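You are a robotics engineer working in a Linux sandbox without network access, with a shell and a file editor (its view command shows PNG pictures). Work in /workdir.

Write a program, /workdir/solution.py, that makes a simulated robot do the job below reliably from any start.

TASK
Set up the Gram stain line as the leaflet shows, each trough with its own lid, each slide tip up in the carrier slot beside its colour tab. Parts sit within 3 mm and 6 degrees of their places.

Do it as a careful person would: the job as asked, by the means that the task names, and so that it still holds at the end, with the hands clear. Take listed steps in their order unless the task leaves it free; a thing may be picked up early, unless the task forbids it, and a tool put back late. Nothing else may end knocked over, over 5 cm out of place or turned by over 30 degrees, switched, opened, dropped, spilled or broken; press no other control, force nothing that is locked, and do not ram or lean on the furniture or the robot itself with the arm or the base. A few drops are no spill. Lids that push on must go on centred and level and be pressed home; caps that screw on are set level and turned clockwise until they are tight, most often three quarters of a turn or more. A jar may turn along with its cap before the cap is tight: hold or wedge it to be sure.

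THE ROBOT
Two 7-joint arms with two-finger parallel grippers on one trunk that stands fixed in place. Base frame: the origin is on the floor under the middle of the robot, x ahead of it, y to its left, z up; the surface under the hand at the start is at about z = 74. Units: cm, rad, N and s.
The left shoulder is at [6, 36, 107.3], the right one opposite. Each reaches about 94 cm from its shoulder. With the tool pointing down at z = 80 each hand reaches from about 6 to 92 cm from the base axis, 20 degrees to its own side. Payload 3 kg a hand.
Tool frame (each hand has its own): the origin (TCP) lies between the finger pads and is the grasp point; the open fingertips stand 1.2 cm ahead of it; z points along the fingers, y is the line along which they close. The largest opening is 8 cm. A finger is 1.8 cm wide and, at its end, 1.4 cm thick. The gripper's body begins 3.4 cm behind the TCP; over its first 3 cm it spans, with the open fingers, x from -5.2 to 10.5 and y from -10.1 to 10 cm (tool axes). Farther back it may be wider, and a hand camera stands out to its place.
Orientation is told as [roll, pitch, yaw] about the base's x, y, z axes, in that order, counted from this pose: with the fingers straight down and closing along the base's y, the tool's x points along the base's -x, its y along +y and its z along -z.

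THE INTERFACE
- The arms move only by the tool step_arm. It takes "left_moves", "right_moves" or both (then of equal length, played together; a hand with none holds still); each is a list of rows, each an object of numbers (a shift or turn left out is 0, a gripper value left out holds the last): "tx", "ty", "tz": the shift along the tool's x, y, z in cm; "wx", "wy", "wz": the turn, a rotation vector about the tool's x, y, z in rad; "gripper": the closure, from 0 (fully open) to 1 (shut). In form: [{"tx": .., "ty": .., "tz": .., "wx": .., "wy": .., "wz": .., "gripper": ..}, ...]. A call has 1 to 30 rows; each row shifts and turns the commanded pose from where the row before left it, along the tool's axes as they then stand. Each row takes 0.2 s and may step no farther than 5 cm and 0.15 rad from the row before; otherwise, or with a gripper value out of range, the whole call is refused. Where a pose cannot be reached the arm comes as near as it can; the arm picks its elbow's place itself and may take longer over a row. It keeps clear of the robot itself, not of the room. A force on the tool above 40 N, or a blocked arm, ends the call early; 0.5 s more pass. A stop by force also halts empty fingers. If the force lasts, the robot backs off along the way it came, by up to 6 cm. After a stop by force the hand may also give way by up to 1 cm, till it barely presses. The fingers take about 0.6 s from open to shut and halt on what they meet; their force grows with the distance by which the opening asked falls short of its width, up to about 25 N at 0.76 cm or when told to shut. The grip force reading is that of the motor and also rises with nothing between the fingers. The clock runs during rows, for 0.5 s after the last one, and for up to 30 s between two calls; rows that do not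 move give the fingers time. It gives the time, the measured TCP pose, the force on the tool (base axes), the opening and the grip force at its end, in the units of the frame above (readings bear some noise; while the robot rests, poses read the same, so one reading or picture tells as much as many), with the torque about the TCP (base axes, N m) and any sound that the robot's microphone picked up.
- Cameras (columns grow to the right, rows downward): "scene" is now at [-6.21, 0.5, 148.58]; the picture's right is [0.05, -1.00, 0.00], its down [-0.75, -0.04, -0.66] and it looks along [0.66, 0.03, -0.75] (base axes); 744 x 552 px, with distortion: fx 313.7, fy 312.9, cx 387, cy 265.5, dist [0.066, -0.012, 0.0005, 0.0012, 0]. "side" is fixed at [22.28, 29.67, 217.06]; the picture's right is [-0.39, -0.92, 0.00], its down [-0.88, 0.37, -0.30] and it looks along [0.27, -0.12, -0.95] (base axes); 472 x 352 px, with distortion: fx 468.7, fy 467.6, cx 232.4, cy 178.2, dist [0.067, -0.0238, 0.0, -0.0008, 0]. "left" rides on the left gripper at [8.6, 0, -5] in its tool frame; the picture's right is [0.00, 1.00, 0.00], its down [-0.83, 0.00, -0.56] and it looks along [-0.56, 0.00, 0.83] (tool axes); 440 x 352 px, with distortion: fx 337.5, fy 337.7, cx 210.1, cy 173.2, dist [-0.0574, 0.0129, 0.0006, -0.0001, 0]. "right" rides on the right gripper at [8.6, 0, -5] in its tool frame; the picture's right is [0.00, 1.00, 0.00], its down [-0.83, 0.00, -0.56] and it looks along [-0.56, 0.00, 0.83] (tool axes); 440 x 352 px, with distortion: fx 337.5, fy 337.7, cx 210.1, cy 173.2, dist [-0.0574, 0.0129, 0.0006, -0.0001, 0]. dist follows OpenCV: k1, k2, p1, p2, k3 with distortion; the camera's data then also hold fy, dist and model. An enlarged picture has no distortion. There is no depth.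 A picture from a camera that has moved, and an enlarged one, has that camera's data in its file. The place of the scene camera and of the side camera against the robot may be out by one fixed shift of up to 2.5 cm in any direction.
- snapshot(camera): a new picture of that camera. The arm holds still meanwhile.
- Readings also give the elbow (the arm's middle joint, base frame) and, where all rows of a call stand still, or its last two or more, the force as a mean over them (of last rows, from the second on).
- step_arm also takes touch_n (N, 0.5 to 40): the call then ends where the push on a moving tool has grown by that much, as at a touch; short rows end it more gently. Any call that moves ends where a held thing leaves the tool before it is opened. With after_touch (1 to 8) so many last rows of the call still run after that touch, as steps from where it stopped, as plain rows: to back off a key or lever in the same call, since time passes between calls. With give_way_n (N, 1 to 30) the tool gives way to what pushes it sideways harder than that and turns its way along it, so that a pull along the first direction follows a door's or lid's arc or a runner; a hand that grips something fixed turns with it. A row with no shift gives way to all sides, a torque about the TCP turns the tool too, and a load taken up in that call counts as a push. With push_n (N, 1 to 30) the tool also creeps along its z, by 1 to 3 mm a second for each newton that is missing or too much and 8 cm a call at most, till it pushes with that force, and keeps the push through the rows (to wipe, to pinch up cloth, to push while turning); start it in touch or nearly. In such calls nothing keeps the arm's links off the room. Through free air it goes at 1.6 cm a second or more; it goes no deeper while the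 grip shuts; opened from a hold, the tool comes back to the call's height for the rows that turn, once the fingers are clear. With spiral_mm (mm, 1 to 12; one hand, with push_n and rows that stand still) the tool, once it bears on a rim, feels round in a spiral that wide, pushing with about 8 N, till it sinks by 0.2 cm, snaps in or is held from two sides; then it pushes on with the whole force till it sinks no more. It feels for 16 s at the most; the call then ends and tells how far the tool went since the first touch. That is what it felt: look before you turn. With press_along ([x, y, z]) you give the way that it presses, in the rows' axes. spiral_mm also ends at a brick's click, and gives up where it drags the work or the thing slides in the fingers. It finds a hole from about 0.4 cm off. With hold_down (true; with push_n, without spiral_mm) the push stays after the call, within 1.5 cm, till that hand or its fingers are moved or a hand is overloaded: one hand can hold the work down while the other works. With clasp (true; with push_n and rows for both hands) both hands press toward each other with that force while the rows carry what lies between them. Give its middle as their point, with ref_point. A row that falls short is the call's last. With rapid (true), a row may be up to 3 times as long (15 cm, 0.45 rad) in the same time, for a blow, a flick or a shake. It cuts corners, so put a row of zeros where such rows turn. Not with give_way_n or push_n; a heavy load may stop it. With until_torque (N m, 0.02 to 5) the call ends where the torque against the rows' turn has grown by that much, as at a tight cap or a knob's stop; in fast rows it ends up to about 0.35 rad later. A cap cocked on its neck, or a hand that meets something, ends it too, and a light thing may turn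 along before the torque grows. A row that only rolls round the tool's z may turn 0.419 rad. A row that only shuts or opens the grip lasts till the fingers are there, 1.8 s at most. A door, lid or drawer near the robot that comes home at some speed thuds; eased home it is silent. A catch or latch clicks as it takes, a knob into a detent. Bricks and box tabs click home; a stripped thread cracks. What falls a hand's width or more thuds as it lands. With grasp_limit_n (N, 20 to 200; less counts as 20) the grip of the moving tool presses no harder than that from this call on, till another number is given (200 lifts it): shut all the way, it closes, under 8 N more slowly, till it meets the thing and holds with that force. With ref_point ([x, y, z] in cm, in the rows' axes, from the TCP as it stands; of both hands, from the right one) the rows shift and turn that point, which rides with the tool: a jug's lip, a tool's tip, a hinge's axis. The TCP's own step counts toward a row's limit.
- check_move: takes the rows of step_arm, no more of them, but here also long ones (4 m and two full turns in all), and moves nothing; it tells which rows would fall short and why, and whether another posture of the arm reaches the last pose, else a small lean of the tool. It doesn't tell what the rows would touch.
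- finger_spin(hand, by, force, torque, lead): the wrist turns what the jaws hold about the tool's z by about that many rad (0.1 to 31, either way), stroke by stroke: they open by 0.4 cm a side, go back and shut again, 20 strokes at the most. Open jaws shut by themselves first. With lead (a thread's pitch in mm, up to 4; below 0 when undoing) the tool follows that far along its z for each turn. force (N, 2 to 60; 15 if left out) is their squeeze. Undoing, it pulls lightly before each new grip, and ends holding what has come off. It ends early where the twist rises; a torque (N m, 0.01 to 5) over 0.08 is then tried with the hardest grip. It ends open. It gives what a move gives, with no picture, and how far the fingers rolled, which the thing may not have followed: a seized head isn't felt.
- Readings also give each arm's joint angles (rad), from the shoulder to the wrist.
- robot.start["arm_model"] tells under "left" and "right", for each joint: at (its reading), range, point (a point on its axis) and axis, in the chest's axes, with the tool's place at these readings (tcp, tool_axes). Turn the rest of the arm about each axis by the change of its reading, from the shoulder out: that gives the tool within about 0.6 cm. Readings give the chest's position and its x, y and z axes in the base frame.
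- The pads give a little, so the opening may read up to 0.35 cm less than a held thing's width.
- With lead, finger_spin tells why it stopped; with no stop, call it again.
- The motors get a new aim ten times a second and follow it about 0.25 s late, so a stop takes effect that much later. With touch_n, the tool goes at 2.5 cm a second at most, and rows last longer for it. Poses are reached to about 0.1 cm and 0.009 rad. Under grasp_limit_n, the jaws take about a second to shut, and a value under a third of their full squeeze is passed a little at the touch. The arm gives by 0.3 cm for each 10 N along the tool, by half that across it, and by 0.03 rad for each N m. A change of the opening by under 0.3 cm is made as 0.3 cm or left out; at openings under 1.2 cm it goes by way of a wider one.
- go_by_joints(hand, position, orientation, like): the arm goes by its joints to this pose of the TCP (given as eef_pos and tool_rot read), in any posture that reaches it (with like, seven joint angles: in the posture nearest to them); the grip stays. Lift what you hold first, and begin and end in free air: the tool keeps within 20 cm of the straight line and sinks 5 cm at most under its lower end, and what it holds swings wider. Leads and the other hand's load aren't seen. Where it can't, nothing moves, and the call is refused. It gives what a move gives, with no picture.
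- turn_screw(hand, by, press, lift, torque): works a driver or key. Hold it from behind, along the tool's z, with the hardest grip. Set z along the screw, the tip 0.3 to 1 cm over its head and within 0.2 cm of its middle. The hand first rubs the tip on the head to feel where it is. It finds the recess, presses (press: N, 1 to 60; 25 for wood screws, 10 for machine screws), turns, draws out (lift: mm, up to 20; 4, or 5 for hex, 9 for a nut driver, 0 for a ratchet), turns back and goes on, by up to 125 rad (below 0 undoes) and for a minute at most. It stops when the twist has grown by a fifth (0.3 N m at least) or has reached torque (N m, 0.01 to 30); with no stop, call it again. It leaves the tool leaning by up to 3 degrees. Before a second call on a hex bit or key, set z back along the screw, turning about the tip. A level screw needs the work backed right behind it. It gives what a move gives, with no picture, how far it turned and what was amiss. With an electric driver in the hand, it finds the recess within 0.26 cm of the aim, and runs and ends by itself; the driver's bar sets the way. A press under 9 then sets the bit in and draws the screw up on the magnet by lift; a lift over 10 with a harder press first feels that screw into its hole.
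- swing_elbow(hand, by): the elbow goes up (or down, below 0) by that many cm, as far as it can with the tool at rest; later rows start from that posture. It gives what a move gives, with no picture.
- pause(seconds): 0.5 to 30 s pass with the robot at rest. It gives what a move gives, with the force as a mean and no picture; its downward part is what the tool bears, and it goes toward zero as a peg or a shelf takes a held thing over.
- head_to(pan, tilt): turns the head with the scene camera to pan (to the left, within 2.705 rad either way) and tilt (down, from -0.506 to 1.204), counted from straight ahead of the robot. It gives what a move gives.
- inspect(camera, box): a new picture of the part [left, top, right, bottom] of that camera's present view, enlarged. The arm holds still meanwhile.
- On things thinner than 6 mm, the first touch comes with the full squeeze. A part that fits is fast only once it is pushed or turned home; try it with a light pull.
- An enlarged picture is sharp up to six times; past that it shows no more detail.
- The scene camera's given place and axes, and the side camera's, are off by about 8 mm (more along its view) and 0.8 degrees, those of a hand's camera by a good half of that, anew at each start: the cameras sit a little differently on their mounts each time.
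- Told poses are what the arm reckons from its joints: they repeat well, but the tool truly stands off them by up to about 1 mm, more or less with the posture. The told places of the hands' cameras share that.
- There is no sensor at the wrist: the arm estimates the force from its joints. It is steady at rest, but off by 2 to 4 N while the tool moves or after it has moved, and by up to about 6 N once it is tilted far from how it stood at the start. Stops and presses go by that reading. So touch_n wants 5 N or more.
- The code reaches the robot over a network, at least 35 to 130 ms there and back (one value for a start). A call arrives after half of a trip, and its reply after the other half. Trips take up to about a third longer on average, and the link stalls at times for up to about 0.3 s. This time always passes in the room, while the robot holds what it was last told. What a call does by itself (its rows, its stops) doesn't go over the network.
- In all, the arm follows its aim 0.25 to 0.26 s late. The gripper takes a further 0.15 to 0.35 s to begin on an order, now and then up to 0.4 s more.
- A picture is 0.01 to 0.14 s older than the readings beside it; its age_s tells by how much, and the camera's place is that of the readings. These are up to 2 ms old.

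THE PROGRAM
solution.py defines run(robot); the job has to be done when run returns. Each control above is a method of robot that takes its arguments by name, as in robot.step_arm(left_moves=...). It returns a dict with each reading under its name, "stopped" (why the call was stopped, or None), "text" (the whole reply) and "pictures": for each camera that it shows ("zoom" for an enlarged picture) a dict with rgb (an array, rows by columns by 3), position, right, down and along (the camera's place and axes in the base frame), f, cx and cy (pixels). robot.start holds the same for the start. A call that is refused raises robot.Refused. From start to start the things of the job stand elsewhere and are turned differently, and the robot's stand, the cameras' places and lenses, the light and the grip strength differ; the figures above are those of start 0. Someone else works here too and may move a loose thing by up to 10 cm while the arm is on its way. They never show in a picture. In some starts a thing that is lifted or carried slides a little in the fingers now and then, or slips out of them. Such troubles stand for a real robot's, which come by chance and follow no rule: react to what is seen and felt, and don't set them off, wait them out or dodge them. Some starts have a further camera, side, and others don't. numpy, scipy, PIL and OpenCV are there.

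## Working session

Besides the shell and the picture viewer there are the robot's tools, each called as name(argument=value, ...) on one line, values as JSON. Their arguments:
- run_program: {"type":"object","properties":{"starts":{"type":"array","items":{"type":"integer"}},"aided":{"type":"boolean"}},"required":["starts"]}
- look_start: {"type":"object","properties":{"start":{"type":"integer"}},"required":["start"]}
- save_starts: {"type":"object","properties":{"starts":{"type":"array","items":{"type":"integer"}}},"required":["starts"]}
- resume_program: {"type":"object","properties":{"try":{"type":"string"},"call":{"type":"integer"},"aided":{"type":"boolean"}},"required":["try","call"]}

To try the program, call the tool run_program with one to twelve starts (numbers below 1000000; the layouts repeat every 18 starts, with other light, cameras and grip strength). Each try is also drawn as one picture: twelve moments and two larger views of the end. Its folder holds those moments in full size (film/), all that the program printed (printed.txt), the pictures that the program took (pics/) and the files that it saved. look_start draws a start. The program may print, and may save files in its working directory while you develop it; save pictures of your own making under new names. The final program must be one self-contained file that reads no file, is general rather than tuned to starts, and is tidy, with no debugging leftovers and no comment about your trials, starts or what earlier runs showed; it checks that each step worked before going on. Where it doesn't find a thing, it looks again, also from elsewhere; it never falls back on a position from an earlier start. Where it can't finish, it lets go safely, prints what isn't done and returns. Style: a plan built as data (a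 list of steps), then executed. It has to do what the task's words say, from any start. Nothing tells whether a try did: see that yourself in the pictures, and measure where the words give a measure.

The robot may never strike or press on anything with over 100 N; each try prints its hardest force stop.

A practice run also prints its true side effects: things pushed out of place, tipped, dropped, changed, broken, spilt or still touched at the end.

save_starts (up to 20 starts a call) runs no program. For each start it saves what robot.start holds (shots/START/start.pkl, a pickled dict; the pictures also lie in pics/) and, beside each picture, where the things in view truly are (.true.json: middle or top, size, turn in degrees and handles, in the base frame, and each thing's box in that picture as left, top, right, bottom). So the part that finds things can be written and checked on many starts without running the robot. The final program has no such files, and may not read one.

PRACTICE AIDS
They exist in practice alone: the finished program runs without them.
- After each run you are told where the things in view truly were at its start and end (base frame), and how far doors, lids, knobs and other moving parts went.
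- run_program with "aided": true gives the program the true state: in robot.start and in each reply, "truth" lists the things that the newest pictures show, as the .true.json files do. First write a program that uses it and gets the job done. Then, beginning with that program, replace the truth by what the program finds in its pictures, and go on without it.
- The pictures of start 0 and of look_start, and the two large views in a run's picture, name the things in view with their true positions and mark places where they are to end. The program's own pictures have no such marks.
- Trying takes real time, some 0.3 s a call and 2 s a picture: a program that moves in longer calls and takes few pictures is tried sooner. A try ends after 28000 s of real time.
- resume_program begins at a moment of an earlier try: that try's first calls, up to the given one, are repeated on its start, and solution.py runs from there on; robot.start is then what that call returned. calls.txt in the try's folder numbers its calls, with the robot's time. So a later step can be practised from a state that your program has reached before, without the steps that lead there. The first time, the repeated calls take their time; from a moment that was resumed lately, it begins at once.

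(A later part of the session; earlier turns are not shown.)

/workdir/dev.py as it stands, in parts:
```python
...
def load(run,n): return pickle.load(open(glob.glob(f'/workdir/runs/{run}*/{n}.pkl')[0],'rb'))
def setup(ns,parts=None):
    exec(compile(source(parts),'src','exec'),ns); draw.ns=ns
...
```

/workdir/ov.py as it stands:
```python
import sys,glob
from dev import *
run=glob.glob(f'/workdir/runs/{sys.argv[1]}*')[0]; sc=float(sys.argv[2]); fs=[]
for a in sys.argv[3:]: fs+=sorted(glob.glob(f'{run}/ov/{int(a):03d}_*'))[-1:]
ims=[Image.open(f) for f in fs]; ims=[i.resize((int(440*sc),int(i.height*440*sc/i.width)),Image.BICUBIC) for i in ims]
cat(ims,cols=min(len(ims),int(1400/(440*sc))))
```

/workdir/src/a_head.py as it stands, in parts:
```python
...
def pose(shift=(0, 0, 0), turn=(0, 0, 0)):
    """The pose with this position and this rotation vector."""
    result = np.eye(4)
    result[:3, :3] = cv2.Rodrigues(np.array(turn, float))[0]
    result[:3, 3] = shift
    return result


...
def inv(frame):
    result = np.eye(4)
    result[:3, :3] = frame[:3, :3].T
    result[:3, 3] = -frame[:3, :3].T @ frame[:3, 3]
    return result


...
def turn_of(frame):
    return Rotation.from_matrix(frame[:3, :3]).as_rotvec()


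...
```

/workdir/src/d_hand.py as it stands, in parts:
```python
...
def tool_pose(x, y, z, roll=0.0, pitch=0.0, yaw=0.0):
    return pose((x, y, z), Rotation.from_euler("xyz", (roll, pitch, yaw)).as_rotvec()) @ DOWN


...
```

View /workdir/start0/pics/000_scene.png

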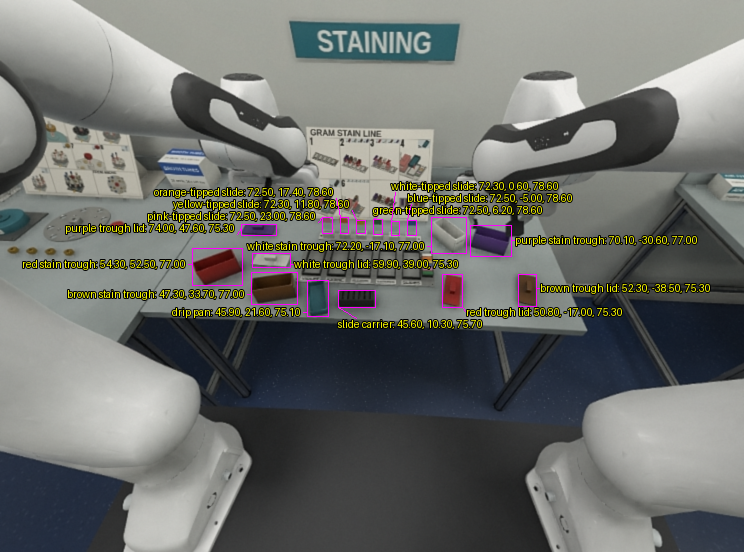

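```bash
cd /workdir; grep -v "^        " runs/007_start0/log.txt | cut -c1-170 | awk '$1>560' | head -120; cat runs/007_start0/printed.txt | tail -30
```

```text
681.6   #216 l 16  [73.72, 47.56, 84.39] [-0.014, -0.002, -1.562] F [-0.1, -1.7, -0.1] o 2.6  
681.6     settle purple [74.11 47.57 73.93|0.000 0.000 1.582] 0.96
683.3   #218 l 4  [74.05, 47.6, 83.37] [-0.003, 0.0, -1.56] F [0.1, -1.2, -0.4] o 2.6  
686.9   #219 l 15 {'touch_n': 7.0} [74.08, 47.61, 76.34] [-0.003, 0.0, -1.56] F [0.6, 0.4, 2.0] o 2.6  
688.1   #220 l 1 {'grasp_limit_n': 200} [74.09, 47.61, 76.35] [-0.002, 0.0, -1.56] F [0.7, 0.4, 1.9] o 1.33  
693.0   #221 l 21  [60.23, 25.3, 84.38] [0.004, 0.002, 0.0] F [1.1, 0.7, -1.0] o 1.33  
693.0     track purple [-0.04 0.02 0.07|-0.002 0.017 -0.006] 0.87
694.9   #223 l 4  [60.12, 25.3, 84.47] [-0.005, -0.016, 0.0] F [1.8, 0.5, -1.1] o 1.33  
695.9   #224 l 2 {'touch_n': 7.0} [60.13, 25.32, 83.69] [-0.005, -0.017, 0.0] F [0.9, 0.3, 0.6] o 1.33  
695.9     track purple [-0.01 0.00 0.01|-0.001 -0.009 0.002] 0.86
695.9     fit [ 0.063 -0.04  -0.043 -0.   ] [0.9  0.77]
698.0   #226 l 4  [60.12, 25.21, 83.57] [-0.005, -0.007, 0.0] F [0.7, 0.6, 1.1] o 1.33  
700.0   #227 l 7 {'touch_n': 7.0} [60.24, 25.21, 82.13] [-0.003, -0.002, 0.0] F [-0.1, 0.8, 5.0] o 1.33  
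701.4   #228 l 1  [60.24, 25.21, 82.13] [-0.003, -0.002, 0.0] F [0.8, 0.3, 0.5] o 2.54  
703.4   #229 l 7  [60.09, 25.26, 89.92] [-0.003, -0.01, 0.0] F [-0.8, -0.1, -1.9] o 2.54  
703.4     fit [ 0.088 -0.023 -0.049 -0.   ] [0.85 0.97]
703.4     track purple [-0.25 -0.06 0.02|0.002 -0.055 0.002] 0.95
703.4 inspect_seat purple lid (np.False_, '[60.07 25.26 79.75|0.002 -0.055 0.004]') (0.7s)
703.4 choose purple lid ('left', 1.4, '[60.23 25.35 82.23|0.000 -0.000 0.003]', '[59.93 25.26 82.20|0.002 -0.055 0.004]') (0.5s)
706.1   #232 l 4  [59.47, 25.26, 90.13] [0.0, -0.05, 0.0] F [0.7, 0.0, -1.2] o 2.54  
706.1     track purple [-0.06 -0.01 -0.00|0.001 -0.007 0.000] 0.94
708.0   #234 l 4  [59.36, 25.15, 89.18] [0.0, -0.066, 0.009] F [0.7, 0.5, 0.0] o 2.54  
711.4   #235 l 14 {'touch_n': 7.0} [59.81, 25.19, 82.16] [0.0, -0.066, 0.009] F [-0.9, -0.5, 0.1] o 2.54  
712.5   #236 l 1 {'grasp_limit_n': 200} [59.79, 25.19, 82.16] [0.0, -0.066, 0.009] F [-1.0, -0.5, 0.0] o 1.36  
714.5   #237 l 7  [60.12, 25.33, 84.48] [-0.002, -0.001, 0.009] F [-0.4, -0.4, -1.4] o 1.36  
714.5     track purple [-0.42 0.03 0.04|-0.001 0.049 0.003] 0.79
716.4   #239 l 4  [59.79, 25.31, 84.44] [-0.002, -0.05, 0.0] F [0.2, -1.1, -0.2] o 1.36  
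717.4   #240 l 2 {'touch_n': 7.0} [59.77, 25.31, 83.61] [-0.002, -0.049, 0.0] F [-0.1, -1.4, 0.6] o 1.36  
717.4     track purple [-0.01 -0.00 0.05|-0.000 0.018 -0.000] 0.81
717.4     fit [ 0.079 -0.072 -0.051 -0.001] [0.72 0.86]
719.7   #242 l 4  [59.88, 25.2, 83.63] [-0.002, -0.064, 0.009] F [-0.1, -0.4, -0.4] o 1.36  
721.9   #243 l 7 {'touch_n': 7.0} [59.83, 25.22, 82.16] [0.0, -0.064, 0.007] F [-1.1, -0.9, 0.9] o 1.36 ose now lies on the row's line, as far along as the tool got 
723.0   #244 l 1  [59.83, 25.21, 82.16] [0.0, -0.064, 0.009] F [-0.3, -1.1, 0.7] o 2.54  
725.0   #245 l 7  [59.35, 25.2, 90.1] [0.0, -0.064, 0.009] F [-0.3, -0.6, -2.5] o 2.54  
725.0     fit [ 0.063 -0.054 -0.043 -0.   ] [0.86 0.52]
725.0     track purple [-0.29 -0.07 0.01|0.004 -0.064 -0.003] 0.90
725.0 inspect_seat purple lid (np.False_, '[60.00 25.23 79.74|0.004 -0.064 -0.000]') (0.5s)
725.0 choose purple lid ('left', 1.4, '[60.23 25.35 82.23|0.000 -0.000 0.003]', '[59.85 25.22 82.19|0.004 -0.064 -0.000]') (0.3s)
727.4   #248 l 4  [59.24, 25.21, 90.13] [0.0, -0.065, 0.0] F [-0.7, -0.8, -1.9] o 2.54  
727.4     track purple [-0.02 0.02 0.02|-0.005 -0.005 0.006] 0.94
729.3   #250 l 4  [59.33, 25.19, 89.13] [0.0, -0.065, 0.007] F [-0.4, -1.1, 1.0] o 2.54  
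732.9   #251 l 15 {'touch_n': 7.0} [59.79, 25.21, 82.09] [0.0, -0.065, 0.009] F [0.5, 0.6, 1.0] o 2.54  
734.1   #252 l 1 {'grasp_limit_n': 200} [59.79, 25.21, 82.08] [0.0, -0.065, 0.009] F [0.4, 0.7, 1.0] o 1.36  
736.5   #253 l 7  [60.17, 25.32, 84.4] [0.004, 0.003, 0.007] F [0.8, -1.7, -1.7] o 1.33  
736.5     track purple [-0.44 0.03 -0.02|-0.000 0.051 0.002] 0.80
738.7   #255 l 4  [59.76, 25.27, 84.46] [-0.005, -0.049, 0.009] F [1.2, -0.5, -1.4] o 1.33  
739.7   #256 l 2 {'touch_n': 7.0} [59.74, 25.27, 83.51] [-0.005, -0.049, 0.009] F [0.6, 0.1, -0.7] o 1.33  
739.7     track purple [-0.00 0.00 0.04|0.000 0.015 -0.001] 0.78
739.7     fit [ 0.081 -0.045 -0.052 -0.001] [0.7  0.77]
741.7   #258 l 4  [59.81, 25.25, 83.56] [-0.004, -0.064, 0.002] F [0.5, 0.2, -1.3] o 1.33  
743.9   #259 l 7 {'touch_n': 7.0} [59.81, 25.23, 82.08] [-0.004, -0.064, 0.002] F [-0.3, -1.1, 0.3] o 1.33 ose now lies on the row's line, as far along as the tool got 
744.9   #260 l 1  [59.81, 25.23, 82.09] [-0.004, -0.064, 0.002] F [0.1, -0.9, 0.1] o 2.54  
746.9   #261 l 7  [59.3, 25.27, 90.08] [-0.004, -0.064, 0.002] F [1.1, -0.9, -2.9] o 2.54  
746.9     fit [ 0.064 -0.02  -0.016 -0.   ] [0.89 0.57]
746.9     track purple [-0.29 -0.02 0.01|0.004 -0.065 0.001] 0.90
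746.9 inspect_seat purple lid (np.False_, '[60.01 25.31 79.77|0.004 -0.065 0.003]') (0.7s)
746.9 choose purple lid ('left', 1.4, '[60.23 25.35 82.23|0.000 -0.000 0.003]', '[59.85 25.30 82.22|0.004 -0.065 0.003]') (0.4s)
749.6   #264 l 4  [59.31, 25.18, 90.09] [0.005, -0.065, 0.0] F [1.7, -0.8, -2.3] o 2.54  
749.6     track purple [-0.01 0.04 -0.01|-0.001 -0.002 -0.000] 0.90
751.7   #266 l 4  [59.34, 25.3, 89.22] [0.005, -0.073, 0.002] F [0.3, -0.5, 0.4] o 2.54  
755.3   #267 l 15 {'touch_n': 7.0} [59.8, 25.29, 82.17] [0.005, -0.071, 0.002] F [0.8, 0.8, 1.1] o 2.54  
756.5   #268 l 1 {'grasp_limit_n': 200} [59.8, 25.29, 82.19] [0.005, -0.071, 0.0] F [1.1, 0.7, 1.1] o 1.33  
758.5   #269 l 7  [60.16, 25.32, 84.47] [0.002, -0.003, 0.0] F [-0.4, 0.3, 0.3] o 1.33  
758.5     track purple [-0.49 0.02 0.02|-0.000 0.049 0.000] 0.82
760.5   #271 l 4  [59.77, 25.24, 84.46] [-0.003, -0.05, 0.007] F [0.8, -0.6, 0.6] o 1.33  
761.5   #272 l 2 {'touch_n': 7.0} [59.71, 25.24, 83.56] [-0.004, -0.049, 0.007] F [-0.1, -0.4, 0.6] o 1.33  
761.5     track purple [0.08 0.01 0.06|-0.001 0.025 -0.004] 0.79
761.5     fit [ 0.071 -0.058 -0.051 -0.001] [0.79 0.65]
763.5   #274 l 4  [59.83, 25.24, 83.64] [-0.002, -0.073, -0.002] F [-0.6, -0.8, 0.4] o 1.33  
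765.7   #275 l 7 {'touch_n': 7.0} [59.84, 25.23, 82.15] [-0.002, -0.073, -0.002] F [-0.6, 0.4, -0.4] o 1.33 ose now lies on the row's line, as far along as the tool got 
766.7   #276 l 1  [59.84, 25.22, 82.15] [-0.002, -0.073, -0.002] F [-0.5, 0.3, -0.6] o 2.54  
768.7   #277 l 7  [59.23, 25.28, 90.11] [-0.002, -0.073, -0.002] F [1.4, 0.2, -2.8] o 2.54  
768.7     fit [ 0.077 -0.023 -0.043 -0.001] [0.88 0.93]
768.7     track purple [-0.29 -0.03 -0.03|0.003 -0.069 0.000] 0.96
768.7 inspect_seat purple lid (np.False_, '[60.01 25.30 79.71|0.003 -0.069 0.002]') (0.8s)
768.7 choose purple lid ('left', 1.4, '[61.03 25.35 82.23|0.000 -0.000 0.003]', '[60.64 25.29 82.21|0.003 -0.069 0.002]') (0.6s)
771.6   #280 l 4  [60.04, 25.24, 90.14] [-0.002, -0.073, -0.002] F [-0.2, 0.5, -1.6] o 2.54  
771.6     track purple [0.04 -0.01 -0.02|-0.003 0.001 0.001] 0.96
773.5   #282 l 4  [60.15, 25.28, 89.15] [-0.002, -0.065, 0.007] F [-0.1, 0.0, 0.4] o 2.54  
777.1   #283 l 15 {'touch_n': 7.0} [60.63, 25.29, 82.14] [-0.002, -0.065, 0.007] F [-0.6, 0.6, -0.4] o 2.54  
778.3   #284 l 1 {'grasp_limit_n': 200} [60.64, 25.29, 82.16] [-0.003, -0.065, 0.007] F [-0.4, 0.5, 0.0] o 1.36  
780.3   #285 l 7  [60.91, 25.3, 84.43] [0.003, 0.005, 0.007] F [-0.1, 0.2, -0.5] o 1.36  
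780.3     track purple [-0.48 0.03 0.05|-0.001 0.054 0.002] 0.87
782.2   #287 l 4  [60.5, 25.38, 84.44] [-0.002, -0.05, 0.007] F [0.5, 0.4, -1.1] o 1.33  
783.2   #288 l 2 {'touch_n': 7.0} [60.53, 25.35, 83.59] [-0.002, -0.05, 0.007] F [0.0, 1.0, -0.6] o 1.33  
783.2     track purple [-0.00 -0.00 0.03|-0.001 0.012 -0.001] 0.89
783.2     fit [ 0.07  -0.057 -0.034 -0.   ] [0.68 0.46]
785.2   #290 l 4  [60.54, 25.21, 83.63] [-0.002, -0.064, -0.002] F [0.3, 0.5, -1.3] o 1.33  
787.2   #291 l 7 {'touch_n': 7.0} [60.58, 25.2, 82.15] [-0.004, -0.064, -0.002] F [-0.7, 2.2, 4.5] o 1.33  
788.8   #292 l 1  [60.59, 25.19, 82.16] [-0.002, -0.064, -0.002] F [0.4, 1.9, 0.2] o 2.54  
790.8   #293 l 7  [59.96, 25.22, 89.95] [-0.002, -0.068, -0.002] F [-1.0, -0.1, -1.6] o 2.54  
790.8     fit [ 0.085 -0.039 -0.052 -0.001] [0.87 0.89]
790.8     track purple [-0.32 -0.05 0.00|0.001 -0.052 -0.002] 0.96
790.8 inspect_seat purple lid (np.False_, '[60.00 25.26 79.73|0.001 -0.052 -0.001]') (0.7s)
790.8 choose purple lid ('left', 1.4, '[60.23 25.35 82.23|0.000 -0.000 0.003]', '[59.87 25.26 82.17|0.001 -0.052 -0.001]') (0.5s)
793.6   #296 l 4  [59.45, 25.2, 90.1] [-0.002, -0.052, 0.0] F [-0.1, -0.2, -0.6] o 2.54  
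793.6     track purple [-0.01 -0.01 -0.00|-0.001 -0.007 -0.001] 0.96
795.5   #298 l 4  [59.38, 25.28, 89.1] [-0.002, -0.059, 0.0] F [0.5, -0.3, 0.2] o 2.54  
799.0   #299 l 14 {'touch_n': 7.0} [59.76, 25.25, 82.1] [-0.002, -0.061, 0.0] F [0.7, -0.3, 0.1] o 2.54  
800.1   #300 l 1 {'grasp_limit_n': 200} [59.76, 25.25, 82.09] [-0.002, -0.061, 0.0] F [0.7, -0.3, 0.0] o 1.33  
802.1   #301 l 7  [60.23, 25.38, 84.41] [-0.003, 0.0, 0.005] F [-0.2, -0.6, -0.5] o 1.33  
802.1     track purple [-0.42 0.03 -0.01|-0.001 0.049 0.001] 0.79
803.9   #303 l 4  [59.73, 25.34, 84.44] [-0.004, -0.045, 0.005] F [-0.2, 0.2, -0.4] o 1.33  
804.9   #304 l 2 {'touch_n': 7.0} [59.73, 25.34, 83.56] [-0.004, -0.045, 0.005] F [0.2, -0.5, 1.8] o 1.33  
804.9     track purple [-0.00 0.00 0.03|0.000 0.011 -0.001] 0.83
804.9     fit [ 0.071 -0.037 -0.041 -0.001] [0.77 0.68]
806.9   #306 l 4  [59.85, 25.23, 83.59] [-0.003, -0.06, -0.002] F [-0.4, 0.7, 1.8] o 1.33  
809.2   #307 l 7 {'touch_n': 7.0} [59.86, 25.22, 82.08] [-0.002, -0.06, -0.002] F [0.2, -1.0, 1.0] o 1.33 ose now lies on the row's line, as far along as the tool got 
810.4   #308 l 1  [59.86, 25.22, 82.08] [-0.002, -0.06, -0.002] F [0.3, -0.9, 0.8] o 2.54  
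812.4   #309 l 7  [59.32, 25.21, 90.09] [-0.002, -0.06, -0.002] F [1.8, 0.3, -1.8] o 2.54  
812.4     fit [ 0.079 -0.03  -0.029 -0.001] [0.88 0.91]
812.4     track purple [-0.29 -0.05 -0.00|0.002 -0.064 -0.003] 0.96
812.4 inspect_seat purple lid (np.False_, '[60.02 25.27 79.75|0.002 -0.064 -0.001]') (0.5s)
812.4 choose teal drip pan ('left', 4.8, '[60.31 -5.05 77.03|0.000 -0.000 0.003]', '[45.95 21.60 76.58|0.000 -0.000 0.278]') (0.8s)
815.8   #312 l 7  [45.91, 21.51, 84.54] [0.004, -0.007, 0.276] F [2.3, -1.3, 0.2] o 6.04  
815.8     settle teal [46.00 21.66 73.93|0.000 0.000 0.270] 0.95
817.5   #314 l 4  [45.93, 21.59, 83.42] [-0.003, 0.005, 0.276] F [0.7, -1.3, 0.0] o 6.04  
821.1   #315 l 15 {'touch_n': 7.0} [45.9, 21.59, 76.33] [-0.003, 0.005, 0.276] F [-0.1, 0.6, 0.2] o 6.04  
823.0   #316 l 1 {'grasp_limit_n': 200} [45.91, 21.59, 76.34] [-0.003, 0.005, 0.276] F [0.1, 0.6, 0.3] o 4.74  
827.0   #317 l 17  [60.41, -5.02, 85.97] [-0.004, -0.002, 0.009] F [-0.8, 1.9, -0.2] o 4.74  
purple trough: it does not go into its place
brown trough: it slipped out of the left hand
brown trough: it is not where it was
brown trough: it is not where it was
brown trough: it is not where it was
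brown trough: it is not where it was
brown trough: it is not where it was
white trough: the hand met something on its way down
white trough: the right arm was stopped or fell short (None)
white trough: it was not found
white trough: it was not found
white trough: it was not found
white trough: it was not found
red trough: it met something above its place
red trough: it was not found
red trough: it was not found
red trough: it was not found
red trough: it was not found
red trough: it was not found
teal drip pan: it does not go into its place
teal drip pan: no hand can take it to its place
teal drip pan: no hand can take it to its place
teal drip pan: no hand can take it to its place
teal drip pan: no hand can take it to its place
teal drip pan: no hand can take it to its place
Not done: brown trough, white trough, red trough, purple lid, brown lid, white lid, red lid, teal drip pan, black carrier, white slide, orange slide, yellow slide, blue slide, pink slide, green slide
clock 860.6 real 1716 calls 359
```

```bash
cd /workdir; grep -v "^        " runs/007_start0/log.txt | cut -c1-170 | awk '$1>826' | head -70; cat runs/007_start0/calls.txt | sed -n 100,110p | cut -c1-300; ls runs/007_start0/film; python - <<'E'
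import pickle
f=open('runs/007_start0/rec.pk','rb'); s=pickle.load(f); n=0
while True:
    try: name,kw,rep=pickle.load(f)
    except EOFError: break
    n+=1
    if n in (105,63,227): print(n,name,{k:v for k,v in kw.items() if 'moves' not in k}); print(rep['text'][:1500]); print(list(rep.keys()))
E
```

```text
827.0   #317 l 17  [60.41, -5.02, 85.97] [-0.004, -0.002, 0.009] F [-0.8, 1.9, -0.2] o 4.74  
827.0     track teal [-0.01 0.03 -0.05|-0.001 -0.008 0.003] 0.93
828.9   #319 l 4  [60.24, -5.09, 85.95] [-0.003, 0.016, 0.001] F [-0.7, 1.2, -0.4] o 4.74  
832.5   #320 l 15 {'touch_n': 7.0} [60.18, -5.1, 78.74] [-0.003, 0.016, 0.0] F [0.8, -1.3, 0.3] o 4.74  
832.5     track teal [0.01 -0.01 0.00|0.000 0.001 -0.000] 0.91
832.5     fit [-0.084  0.007 -0.01  -0.   ] [0.63 0.  ]
834.5   #322 l 4  [60.17, -5.1, 78.73] [-0.003, 0.007, 0.009] F [0.0, -0.3, -0.2] o 4.74  
836.2   #323 l 9 {'touch_n': 7.0} [60.17, -5.13, 78.25] [0.003, 0.0, 0.009] F [0.6, 0.0, 1.4] o 4.74 ose now lies on the row's line, as far along as the tool got 
837.6   #324 l 4  [60.17, -5.07, 78.66] [-0.004, 0.009, 0.01] F [0.3, -0.2, -2.7] o 4.74  
837.6     track teal [0.00 0.00 0.00|-0.000 0.000 -0.000] 0.92
837.6     fit [-0.072  0.016 -0.01  -0.   ] [0.63 0.  ]
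839.6   #326 l 4  [60.18, -5.06, 78.83] [-0.003, 0.009, 0.002] F [-0.7, -0.9, -2.3] o 4.74  
841.3   #327 l 9 {'touch_n': 7.0} [60.19, -5.14, 78.26] [-0.002, 0.004, 0.004] F [-1.0, -0.2, -1.0] o 4.74 ose now lies on the row's line, as far along as the tool got 
842.7   #328 l 4  [60.28, -4.99, 78.74] [-0.002, 0.013, 0.003] F [-1.1, -1.2, -2.4] o 4.74  
842.7     track teal [0.00 0.00 -0.00|0.000 -0.001 -0.000] 0.92
842.7     fit [-0.065  0.014 -0.006 -0.   ] [0.62 0.  ]
844.8   #330 l 4  [60.15, -5.11, 78.78] [0.0, 0.003, 0.003] F [-0.2, -0.6, -1.3] o 4.74  
846.5   #331 l 9 {'touch_n': 7.0} [60.2, -5.15, 78.21] [0.007, 0.005, 0.005] F [-1.7, -0.9, 0.4] o 4.74 ose now lies on the row's line, as far along as the tool got 
847.9   #332 l 4  [60.21, -4.99, 78.77] [-0.016, 0.003, 0.002] F [-0.5, -1.4, -2.0] o 4.74  
847.9     track teal [0.00 0.00 0.00|0.000 -0.000 -0.001] 0.91
847.9     fit [-0.063  0.012  0.01  -0.   ] [0.62 0.  ]
849.8   #334 l 4  [60.22, -5.13, 78.75] [-0.002, 0.011, 0.002] F [0.3, -0.1, -0.9] o 4.74  
851.4   #335 l 9 {'touch_n': 7.0} [60.23, -5.19, 78.21] [0.007, 0.007, 0.004] F [-1.6, -1.1, 1.9] o 4.74 ose now lies on the row's line, as far along as the tool got 
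852.8   #336 l 4  [60.25, -5.03, 78.79] [-0.002, 0.016, 0.005] F [-0.3, -0.4, -1.0] o 4.74  
854.0   #337 l 1  [60.25, -5.02, 78.8] [-0.01, 0.016, 0.005] F [0.0, -0.4, -0.6] o 5.92  
855.8   #338 l 6  [60.24, -4.93, 83.78] [-0.01, 0.016, 0.005] F [0.2, -0.7, -1.0] o 5.92  
855.8 recover teal drip pan  (0.0s)
860.6   #339 l 21  [32.02, 50.21, 103.8] [-0.01, 0.005, 0.0] F [0.2, -2.1, -0.4] o 8.0  
860.6 survey 
860.6 choose teal drip pan None (3.8s)
860.6 choose teal drip pan None (1.6s)
860.6 choose teal drip pan None (1.7s)
860.6 choose teal drip pan None (1.3s)
860.6 choose teal drip pan None (1.0s)
860.6 choose teal drip pan None (0.2s)
860.6 choose teal drip pan None (1.9s)
860.6 choose teal drip pan None (1.4s)
860.6 choose teal drip pan None (0.8s)
860.6 choose teal drip pan None (1.4s)
860.6 choose teal drip pan None (0.6s)
860.6 relay teal drip pan  (16.2s)
860.6 recover teal drip pan  (0.0s)
860.6 survey 
860.6 choose teal drip pan None (4.3s)
860.6 choose teal drip pan None (1.7s)
860.6 choose teal drip pan None (1.5s)
860.6 choose teal drip pan None (1.3s)
860.6 choose teal drip pan None (0.9s)
860.6 choose teal drip pan None (0.2s)
860.6 choose teal drip pan None (1.8s)
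860.6 choose teal drip pan None (1.4s)
860.6 choose teal drip pan None (0.9s)
860.6 choose teal drip pan None (1.4s)
860.6 choose teal drip pan None (0.6s)
860.6 relay teal drip pan  (16.4s)
860.6 recover teal drip pan  (0.0s)
860.6 survey 
860.6 choose teal drip pan None (3.9s)
860.6 choose teal drip pan None (1.5s)
860.6 choose teal drip pan None (1.5s)
860.6 choose teal drip pan None (1.3s)
860.6 choose teal drip pan None (0.9s)
860.6 choose teal drip pan None (0.3s)
860.6 choose teal drip pan None (1.9s)
860.6 choose teal drip pan None (1.4s)
860.6 choose teal drip pan None (0.8s)
860.6 choose teal drip pan None (1.4s)
860.6 choose teal drip pan None (0.6s)
860.6 relay teal drip pan  (16.0s)
860.6 recover teal drip pan  (0.0s)
100 184.4 s step_arm
101 184.5 s snapshot
102 186.2 s step_arm
103 189.8 s step_arm
104 191.5 s step_arm
105 193.6 s step_arm
106 194.8 s step_arm
107 196.6 s step_arm
108 199.8 s step_arm
109 199.9 s inspect
110 200.1 s inspect
00_0s.png
01_20s.png
02_45s.png
03_86s.png
04_109s.png
05_154s.png
06_221s.png
07_362s.png
08_484s.png
09_678s.png
10_838s.png
11_1031s.png
63 step_arm {'touch_n': 7.0}
clock: 108.7
left_eef_pos: [31.83, 50.12, 103.74]
left_tool_rot: [-0.003, -0.004, 0.002]
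left_force: [0.3, -0.9, -1.6]
left_moment: [0.23, 0.09, -0.1]
left_opening: 8.0
left_grip_force: 0.1
left_joint angles: [-0.431, -0.812, -0.073, 2.866, -0.054, 1.086, -0.454]
left_elbow: [-9.9, 29.31, 134.99]
right_eef_pos: [56.8, 25.31, 80.93]
right_tool_rot: [-0.003, -0.27, 0.01]
right_force: [0.6, -0.6, -0.6]
right_moment: [0.06, 0.05, -0.04]
right_opening: 4.77
right_grip_force: 25.0
right_joint angles: [1.175, 1.112, -0.41, 1.131, 0.192, 0.794, 0.876]
right_elbow: [21.28, -8.12, 114.49]
right joints allow a turn about the tool's z of: [1.396, -4.887]
chest position: [-0.01, 0.02, 107.32]
chest axes: [[1.0, 0.0, 0.0], [0.0, 1.0, 0.0], [0.0, 0.0, 1.0]]
head pan, tilt: [0.049, 0.845]
stopped in row 7 (right hand): the force on the tool changed by as much as was asked; the commanded pose now lies on the row's line, as far along as the tool got
['stopped', 'text', 'clock', 'left_eef_pos', 'left_tool_rot', 'left_force', 'left_moment', 'left_opening', 'left_grip_force', 'left_joint angles', 'left_elbow', 'right_eef_pos', 'right_tool_rot', 'right_force', 'right_moment', 'right_opening', 'right_grip_force', 'right_joint angles', 'right_elbow', "right joints allow a turn about the tool's z of", 'chest position', 'chest axes', 'head pan, tilt', 'stopped in row 7 (right hand)', 'pictures']
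105 step_arm {}
clock: 193.6
left_eef_pos: [48.76, 31.79, 87.3]
left_tool_rot: [0.0, -0.002, -1.183]
left_force: [-0.8, -0.5, -1.0]
left_moment: [0.01, 0.02, 0.12]
left_opening: 0.0
left_grip_force: 19.1
left_joint angles: [-0.356, 0.044, 0.447, 2.634, -0.038, 0.468, -1.058]
left_elbow: [15.5, 35.7, 138.52]
right_eef_pos: [32.23, -50.03, 104.29]
right_tool_rot: [-0.003, -0.002, 0.002]
right_force: [0.0, -0.7, -1.0]
right_moment: [0.02, -0.07, -0.32]
right_opening: 7.97
right_grip_force: 0.1
right_joint angles: [0.45, -1.176, -0.831, 2.786, -0.763, 1.426, 0.185]
right_elbow: [-15.69, -53.2, 124.59]
left joints allow a turn about the tool's z of: [2.618, -3.142]
chest position: [-0.0, 0.02, 107.32]
chest axes: [[1.0, 0.0, -0.0001], [0.0, 1.0, 0.0], [0.0001, 0.0, 1.0]]
head pan, tilt: [0.049, 0.845]
stopped in row 8 (left hand): the held thing left the tool; the commanded pose is now the measured one
['stopped', 'text', 'clock', 'left_eef_pos', 'left_tool_rot', 'left_force', 'left_moment', 'left_opening', 'left_grip_force', 'left_joint angles', 'left_elbow', 'right_eef_pos', 'right_tool_rot', 'right_force', 'right_moment', 'right_opening', 'right_grip_force', 'right_joint angles', 'right_elbow', "left joints allow a turn about the tool's z of", 'chest position', 'chest axes', 'head pan, tilt', 'stopped in row 8 (left hand)', 'pictures']
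227 step_arm {'touch_n': 7.0}
clock: 700.0
left_eef_pos: [60.24, 25.21, 82.13]
left_tool_rot: [-0.003, -0.002, 0.0]
left_force: [-0.1, 0.8, 5.0]
left_moment: [0.05, 0.36, -0.04]
left_opening: 1.33
left_grip_force: 24.7
left_joint angles: [0.368, 0.44, -0.161, 2.204, 0.148, 0.504, 0.091]
left_elbow: [25.89, 29.78, 132.41]
right_eef_pos: [31.72, -49.91, 104.04]
right_tool_rot: [0.0, 0.004, -0.005]
right_force: [0.6, 0.1, -0.7]
right_moment: [-0.03, 0.28, -0.31]
right_opening: 7.97
right_grip_force: 0.0
right_joint angles: [0.66, -1.436, -0.937, 2.766, -0.929, 1.665, 0.363]
right_elbow: [-14.21, -60.0, 116.4]
left joints allow a turn about the tool's z of: [4.538, -2.618]
chest position: [-0.02, 0.02, 107.32]
chest axes: [[1.0, 0.0, 0.0001], [0.0, 1.0, 0.0], [-0.0001, 0.0, 1.0]]
head pan, tilt: [0.049, 0.845]
['stopped', 'text', 'clock', 'left_eef_pos', 'left_tool_rot', 'left_force', 'left_moment', 'left_opening', 'left_grip_force', 'left_joint angles', 'left_elbow', 'right_eef_pos', 'right_tool_rot', 'right_force', 'right_moment', 'right_opening', 'right_grip_force', 'right_joint angles', 'right_elbow', "left joints allow a turn about the tool's z of", 'chest position', 'chest axes', 'head pan, tilt', 'pictures']
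```

```bash
cd /workdir; cat >> dev.py <<'E'
def rec(run):
    f=open(glob.glob(f'/workdir/runs/{run}*/rec.pk')[0],'rb'); out=[('start',{},pickle.load(f))]
    while True:
        try: out.append(pickle.load(f))
        except EOFError: return out
E
cat > tmp/cmd.py <<'E'
from dev import *
setup(globals())
R=rec('007')
cmd={h:tool_pose(*R[0][2][h+'_eef_pos'],*R[0][2][h+'_tool_rot']) for h in('left','right')}
q={h:np.array(R[0][2][h+'_joint angles']) for h in cmd}
for n,(name,kw,rep) in enumerate(R):
    if name!='step_arm': continue
    h='left' if 'left_moves' in kw else 'right'
    for r in kw[h+'_moves']: cmd[h]=cmd[h]@pose([r.get(k,0) for k in('tx','ty','tz')],[r.get(k,0) for k in('wx','wy','wz')])
    m=tool_pose(*rep[h+'_eef_pos'],*rep[h+'_tool_rot'])
    if rep['stopped']: cmd[h]=m
    q2=np.array(rep[h+'_joint angles'])
    if n<64 or 83<n<104: print(n,h[0],len(kw[h+'_moves']),(m-cmd[h])[:3,3].round(2),turn_of(m@inv(cmd[h])).round(3),'stop' if rep['stopped'] else '',np.sign((q2-q[h]).round(3)).astype(int))
    q[h]=q2
E
PYTHONPATH=. python tmp/cmd.py; python ov.py 007 1.5 225 230 321 325
```

```text
Traceback (most recent call last):
  File "/workdir/tmp/cmd.py", line 2, in <module>
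    setup(globals())
    ~~~~~^^^^^^^^^^^
  File "/workdir/dev.py", line 26, in setup
    exec(compile(source(parts),'src','exec'),ns); draw.ns=ns
    ~~~~^^^^^^^^^^^^^^^^^^^^^^^^^^^^^^^^^^^^^^^^
  File "src", line 11, in <module>
ModuleNotFoundError: No module named 'cv2'
```

View /workdir/tmp/m0.png

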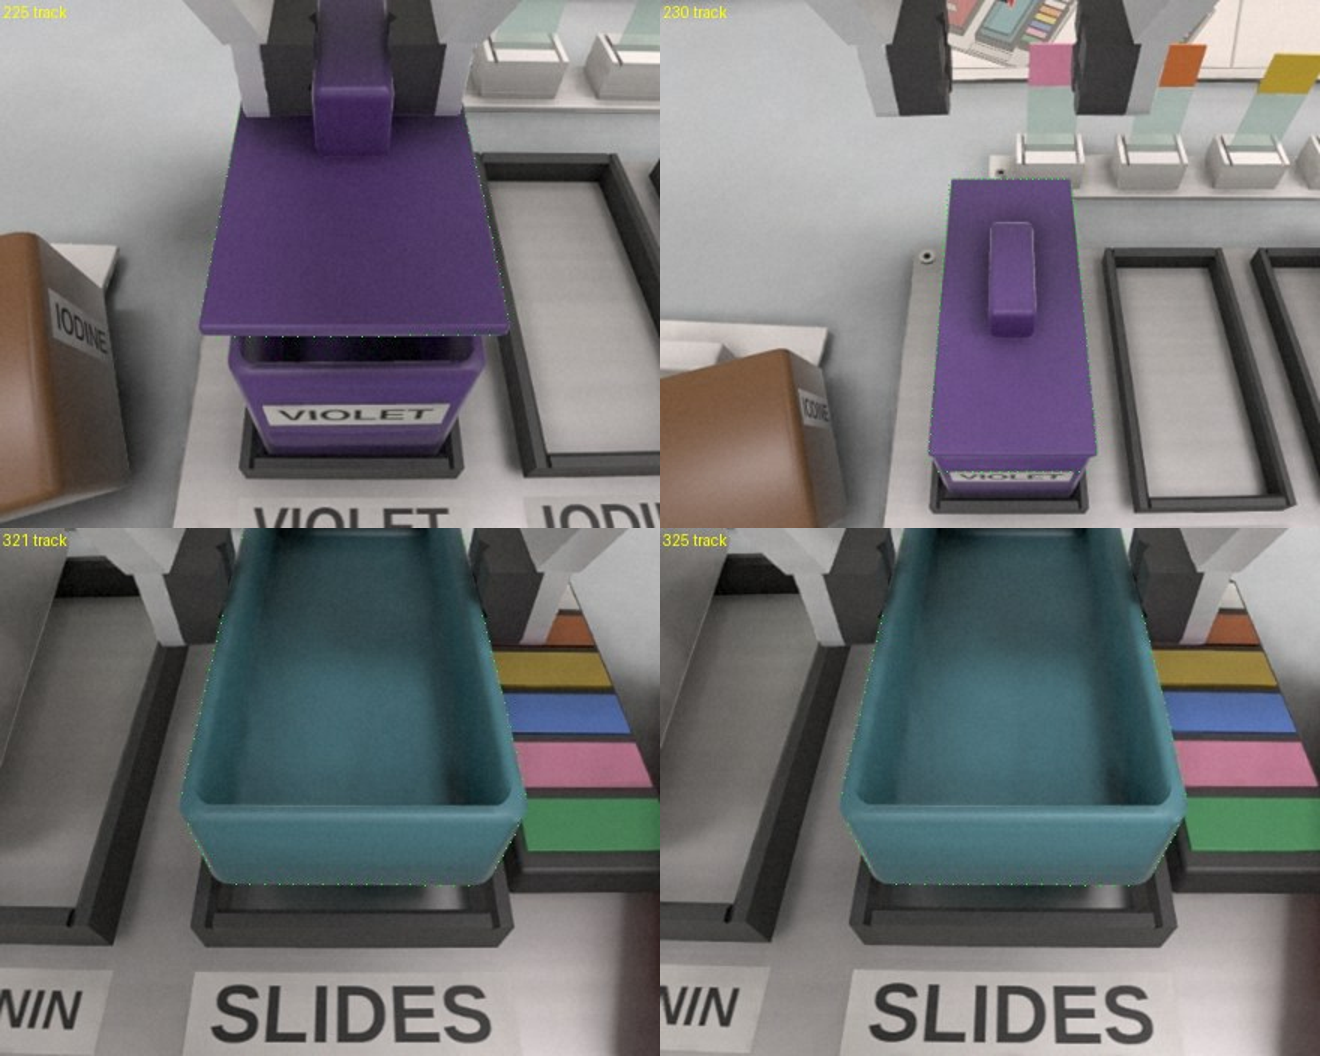

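```bash
cd /workdir; echo $PYTHONPATH; cat > py <<'E'
#!/bin/bash
cd /workdir; PYTHONPATH=$PYTHONPATH:/workdir exec python "$@"
E
chmod +x py; ./py tmp/cmd.py
```

```text
1 l 11 [-0.01  0.06 -0.04] [-0.  0.  0.]  [-1 -1 -1  1 -1  1 -1]
2 r 11 [-0.04  0.02 -0.09] [-0.     0.002  0.002]  [-1 -1 -1  1 -1  1 -1]
6 l 13 [0.02 0.04 0.02] [ 0.003 -0.004 -0.001]  [ 1  1  1 -1  1  1  1]
9 l 8 [-0.    0.07  0.04] [-0.001  0.005  0.   ]  [-1  1 -1  1 -1 -1  1]
12 l 13 [-0.03  0.08  0.05] [-0.002 -0.001  0.003]  [ 1  1  1 -1  1  1  1]
15 l 13 [0.02 0.03 0.11] [-0.002 -0.001 -0.002]  [-1  1  1 -1  1  1 -1]
18 l 13 [0.01 0.11 0.02] [ 0.004 -0.005 -0.003]  [-1 -1  1  1 -1 -1 -1]
21 l 12 [-0.    0.05 -0.01] [0.005 0.003 0.001]  [ 1  1 -1 -1  1 -1  1]
23 l 15 [-0.02  0.13 -0.03] [ 0.    -0.002  0.002]  [-1 -1 -1  1  1  1 -1]
25 r 17 [-0.   -0.01 -0.07] [-0.002 -0.     0.001]  [ 1  1  1 -1  1  1  1]
28 r 8 [-0.05  0.02 -0.07] [ 0.005  0.004 -0.   ]  [ 1  1 -1  1 -1 -1  1]
31 r 13 [-0.    0.01  0.  ] [ 0.004  0.001 -0.001]  [-1  1  1 -1  1  1 -1]
34 r 13 [-0.01  0.02 -0.02] [-0.004 -0.002  0.004]  [ 1  1 -1 -1  1  1  1]
37 r 13 [ 0.03 -0.03  0.06] [0.005 0.002 0.002]  [ 1 -1 -1  1 -1 -1  1]
40 r 12 [ 0.07 -0.06  0.02] [-0.002 -0.     0.001]  [-1  1  1 -1 -1 -1 -1]
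42 r 18 [0.05 0.04 0.01] [-0.001  0.    -0.004]  [-1 -1 -1  1  1  1 -1]
50 r 14 [-0.02 -0.03  0.  ] [ 0.001 -0.002 -0.004]  [ 1  1  1 -1  1 -1 -1]
52 r 4 [ 0.03 -0.04  0.04] [ 0.003 -0.004 -0.   ]  [-1  1  1 -1  1 -1 -1]
53 r 14 [-0.01  0.01 -0.03] [ 0.003 -0.004 -0.   ]  [-1  1  1 -1  1 -1 -1]
54 r 1 [-0.01 -0.05 -0.05] [ 0.003 -0.004 -0.   ]  [-1  0  0  0  0  0 -1]
55 r 26 [ 0.04 -0.02 -0.07] [-0.001  0.001  0.001]  [ 1  1 -1 -1 -1  1  1]
57 r 4 [ 0.03 -0.01 -0.05] [-0.001 -0.005  0.004]  [-1  1  1 -1  1  1 -1]
58 r 16 [-0.03 -0.09 -0.07] [-0.001 -0.005  0.002]  [-1  1  1 -1  1 -1  1]
60 r 4 [-0.01 -0.   -0.08] [-0.002 -0.001 -0.003]  [-1  1  1 -1  1  1  0]
62 r 4 [-0.02 -0.01  0.  ] [ 0.001 -0.001  0.002]  [-1 -1  1  1  0 -1 -1]
63 r 9 [0. 0. 0.] [0. 0. 0.] stop [-1  1  1 -1 -1 -1  1]
84 l 13 [ 0.05  0.08 -0.01] [ 0.    -0.003  0.002]  [ 1  1  1 -1 -1 -1  1]
86 l 4 [0.04 0.21 0.01] [ 0.005 -0.001  0.003]  [ 1  1 -1 -1 -1 -1  1]
87 l 15 [0.07 0.15 0.02] [ 0.005 -0.001  0.003]  [ 1  1 -1 -1 -1 -1  1]
88 l 1 [0.08 0.12 0.03] [ 0.001 -0.003  0.005]  [-1  0  1  0  1 -1  0]
89 l 8 [ 0.03  0.12 -0.05] [-0.001 -0.003 -0.004]  [-1 -1  1  1  1  1 -1]
91 l 4 [-0.01  0.11  0.02] [ 0.004 -0.004  0.003]  [ 1 -1 -1  1 -1 -1  1]
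92 l 12 [ 0.04  0.17 -0.03] [ 0.004 -0.002  0.003]  [ 1  1 -1 -1 -1 -1  1]
94 l 4 [ 0.09  0.18 -0.09] [-0.004 -0.001  0.004]  [ 1  1 -1  1 -1 -1  0]
95 l 9 [0.12 0.17 0.15] [ 0.006 -0.001  0.003]  [ 1  1 -1 -1 -1 -1  1]
96 l 1 [0.12 0.16 0.15] [ 0.006 -0.001  0.003]  [0 0 0 0 0 0 0]
97 l 7 [0.05 0.2  0.05] [ 0.006 -0.001  0.003]  [-1 -1  1  1  1  1 -1]
100 l 14 [-0.02  0.18  0.02] [ 0.004 -0.002  0.003]  [-1 -1  1  1  1  1 -1]
102 l 4 [0.03 0.18 0.03] [ 0.002 -0.004  0.006]  [ 0  1 -1 -1 -1 -1  1]
103 l 15 [ 0.04  0.2  -0.07] [ 0.002 -0.004  0.006]  [ 1  1 -1 -1 -1 -1  1]
```

```bash
cd /workdir; grep -v "^        " runs/007_start0/log.txt | cut -c1-200 | awk '$1>360 && $1<470' | head -40; cat > tmp/c2.py <<'E'
from dev import *
setup(globals())
R=rec('007')
for n,(name,kw,rep) in enumerate(R):
    if name=='step_arm' and 'right_moves' in kw and abs(rep['right_eef_pos'][0]-61.27)<.02:
        print(n, rep['text'][-900:]); print(np.array([[r.get(k,0) for k in('tx','ty','tz','wx','wy','wz')] for r in kw['right_moves']]))
E
./py tmp/c2.py
```

```text
365.1   #149 l 14  [54.7, 37.43, 87.27] [-0.004, -0.003, -1.264] F [-1.4, -0.2, 0.0] o 6.01  
365.1     settle brown [55.01 37.49 74.03|0.000 0.000 1.861] 0.33
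366.7   #151 l 1  [54.68, 37.42, 87.29] [0.0, -0.002, -1.263] F [-0.7, -0.4, -0.3] o 7.19  
368.5   #152 l 6  [54.7, 37.4, 92.3] [0.0, -0.002, -1.263] F [0.8, -1.1, -2.3] o 7.19  
368.5 recover brown trough  (0.0s)
372.3   #153 l 14  [31.97, 50.02, 103.95] [-0.004, 0.0, 0.0] F [-0.6, -1.4, -0.6] o 8.0  
372.3 choose white trough ('right', 4.8, '[60.27 10.15 79.78|0.000 -0.000 0.003]', '[72.27 -16.96 79.33|0.000 -0.000 0.676]') (0.6s)
376.3   #155 r 16  [72.48, -16.95, 87.63] [-0.005, 0.005, 0.679] F [0.0, -0.6, -0.7] o 5.98  
376.3     settle white [72.16 -17.03 73.93|0.000 0.000 0.678] 1.00
378.0   #157 r 4  [72.23, -16.97, 86.27] [0.001, -0.002, 0.679] F [0.7, -1.3, 0.1] o 5.98  
381.3   #158 r 15 {'touch_n': 7.0} [72.25, -16.92, 81.21] [0.001, 0.0, 0.679] F [0.8, -1.0, -0.6] o 5.98 ose now lies on the row's line, as far along as the tool got 
382.4   #159 r 1  [72.26, -16.91, 81.23] [0.001, -0.002, 0.679] F [0.9, -1.0, -0.6] o 7.19  
384.3   #160 r 6  [72.2, -16.95, 86.19] [0.001, -0.002, 0.679] F [1.1, -0.3, -1.0] o 7.19  
384.3 recover white trough  (0.0s)
388.1   #161 r 16  [31.87, -49.99, 103.87] [0.002, -0.002, 0.002] F [0.8, -0.8, -0.5] o 7.97  
388.1 survey 
388.1 choose white trough ('right', 4.8, '[60.27 10.15 79.78|0.000 -0.000 0.003]', '[66.70 -19.83 79.33|0.000 -0.000 0.685]') (0.5s)
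417.4   #166 r 14  [66.63, -19.83, 87.31] [0.002, -0.002, 0.679] F [0.3, -0.1, -0.1] o 5.98  
417.4     settle white [66.53 -19.90 73.92|0.000 0.000 0.689] 1.00
419.1   #168 r 4  [66.6, -19.92, 86.15] [0.002, -0.002, 0.688] F [0.5, -0.4, -0.9] o 5.98  
422.7   #169 r 15 {'touch_n': 7.0} [66.6, -19.9, 79.19] [0.0, -0.002, 0.697] F [0.6, -1.6, -0.1] o 5.98  
424.4   #170 r 1 {'grasp_limit_n': 200} [66.63, -19.89, 79.2] [0.002, -0.002, 0.697] F [0.8, -1.5, -0.4] o 4.77  
428.0   #171 r 17  [61.27, 5.28, 86.23] [-0.002, -0.003, 0.122] F [1.3, -0.6, -1.1] o 4.77  
429.0   #172 r 1  [61.32, 5.23, 86.26] [0.0, 0.0, 0.12] F [0.2, -1.8, 0.5] o 5.98  
430.8   #173 r 6  [61.3, 5.25, 91.26] [0.0, 0.0, 0.12] F [0.8, -1.0, -1.2] o 5.98  
430.8 recover white trough  (0.0s)
435.0   #174 r 18  [31.7, -49.92, 104.04] [0.002, 0.004, -0.005] F [0.2, -0.2, 0.2] o 7.97  
435.0 survey 
435.0 recover white trough  (0.0s)
435.0 survey 
435.0 recover white trough  (0.0s)
435.0 survey 
435.0 recover white trough  (0.0s)
435.0 survey 
435.0 recover white trough  (0.0s)
435.0 choose red trough ('left', 4.8, '[60.29 2.55 79.78|0.000 -0.000 0.003]', '[54.21 52.45 79.33|0.000 -0.000 -0.927]') (0.5s)
171 103.95]
left_tool_rot: [-0.004, 0.0, 0.0]
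left_force: [-0.6, 1.0, 0.4]
left_moment: [-0.1, 0.15, -0.07]
left_opening: 8.0
left_grip_force: 0.1
left_joint angles: [-0.829, -0.846, 0.326, 2.852, 0.272, 1.127, -0.728]
left_elbow: [-4.6, 20.6, 134.1]
right_eef_pos: [61.27, 5.28, 86.23]
right_tool_rot: [-0.002, -0.003, 0.122]
right_force: [1.3, -0.6, -1.1]
right_moment: [0.19, 0.28, -0.16]
right_opening: 4.77
right_grip_force: 24.7
right_joint angles: [2.857, -1.562, -1.587, 1.539, -1.566, 1.555, 1.133]
right_elbow: [38.61, -36.98, 107.48]
right hand out of reach, approached as far as the arm can: row 14 (row 14: joint 1 at its end (1 is at the shoulder); short by 1.6 cm and 0.035 rad)
right joints allow a turn about the tool's z of: [0.873, -4.712]
chest position: [-0.0, 0.02, 107.32]
chest axes: [[1.0, -0.0001, -0.0001], [0.0001, 1.0, 0.0], [0.0001, 0.0, 1.0]]
head pan, tilt: [0.049, 0.845]
[[ 0.     0.    -0.79   0.    -0.     0.   ]
 [-0.     0.    -1.58   0.     0.     0.   ]
 [ 0.     0.    -2.369  0.     0.     0.   ]
 [ 0.     0.    -1.58   0.     0.     0.   ]
 [ 0.     0.    -0.79   0.     0.     0.   ]
 [-0.528  1.007  0.     0.     0.     0.025]
 [-1.005  2.039  0.     0.     0.     0.051]
 [-1.35   3.132  0.     0.     0.     0.076]
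 [-1.108  3.226  0.     0.     0.     0.076]
 [-0.859  3.301  0.     0.     0.     0.076]
 [-0.605  3.356  0.     0.     0.     0.076]
 [-0.348  3.393  0.     0.     0.     0.076]
 [-0.088  3.409  0.     0.     0.     0.076]
 [ 0.171  3.406  0.     0.     0.     0.076]
 [ 0.287  2.255  0.     0.     0.     0.051]
 [ 0.201  1.119  0.     0.     0.     0.025]
 [ 0.    -0.     0.    -0.    -0.    -0.   ]]
```

```bash
cd /workdir; cat src/a_head.py > solution.py; cat >> solution.py <<'E'
import time
DOWN = pose(turn=(0, np.pi, 0))
def tool_pose(x, y, z, roll=0.0, pitch=0.0, yaw=0.0):
    return pose((x, y, z), Rotation.from_euler("xyz", (roll, pitch, yaw)).as_rotvec()) @ DOWN
def show(tag, r, h='right'):
    print(tag, r['clock'], r[h+'_eef_pos'], r[h+'_tool_rot'], r[h+'_force'], r[h+'_moment'], r[h+'_opening'], r['stopped'])
    print('   ', [l for l in r['text'].split('\n') if not l.startswith(('left_','right_','chest','head','clock','right joints'))])
    if 'truth' in r: print('   ', [t for t in r['truth'] if 'purple stain' in t['name']])
def run(robot):
    r = robot.start; print(list(r.keys()))
    T = tool_pose(*r['right_eef_pos'], *r['right_tool_rot']); R = T[:3,:3]
    def mv(d, n=2, **k):
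        s = R.T @ np.array(d, float) / n
        return robot.step_arm(right_moves=[dict(tx=s[0], ty=s[1], tz=s[2])]*n, **k)
    down = list(map(float, R.T @ [0,0,-1]))
    for off in ((0,0),(-0.15,0.25),(0.55,-0.3)):
        show('shift', mv((*off,0)))
        r = mv((0,0,-2), 8, touch_n=7); show('touch', r)
        r = robot.step_arm(right_moves=[{}]*2, push_n=12, spiral_mm=6, press_along=down); show('spiral', r)
        show('pic', robot.snapshot(camera='right') | {k:v for k,v in r.items() if k not in('truth','text')})
        d = T[:3,3] - r['right_eef_pos']
        mv((0,0,d[2])); show('back', mv((d[0],d[1],0)))
    for h in ('left','right'):
        r = robot.swing_elbow(hand=h, by=30); show('swing', r, h); print(r[h+'_joint angles'], r[h+'_elbow'])
E
```

```text
(no output)
```

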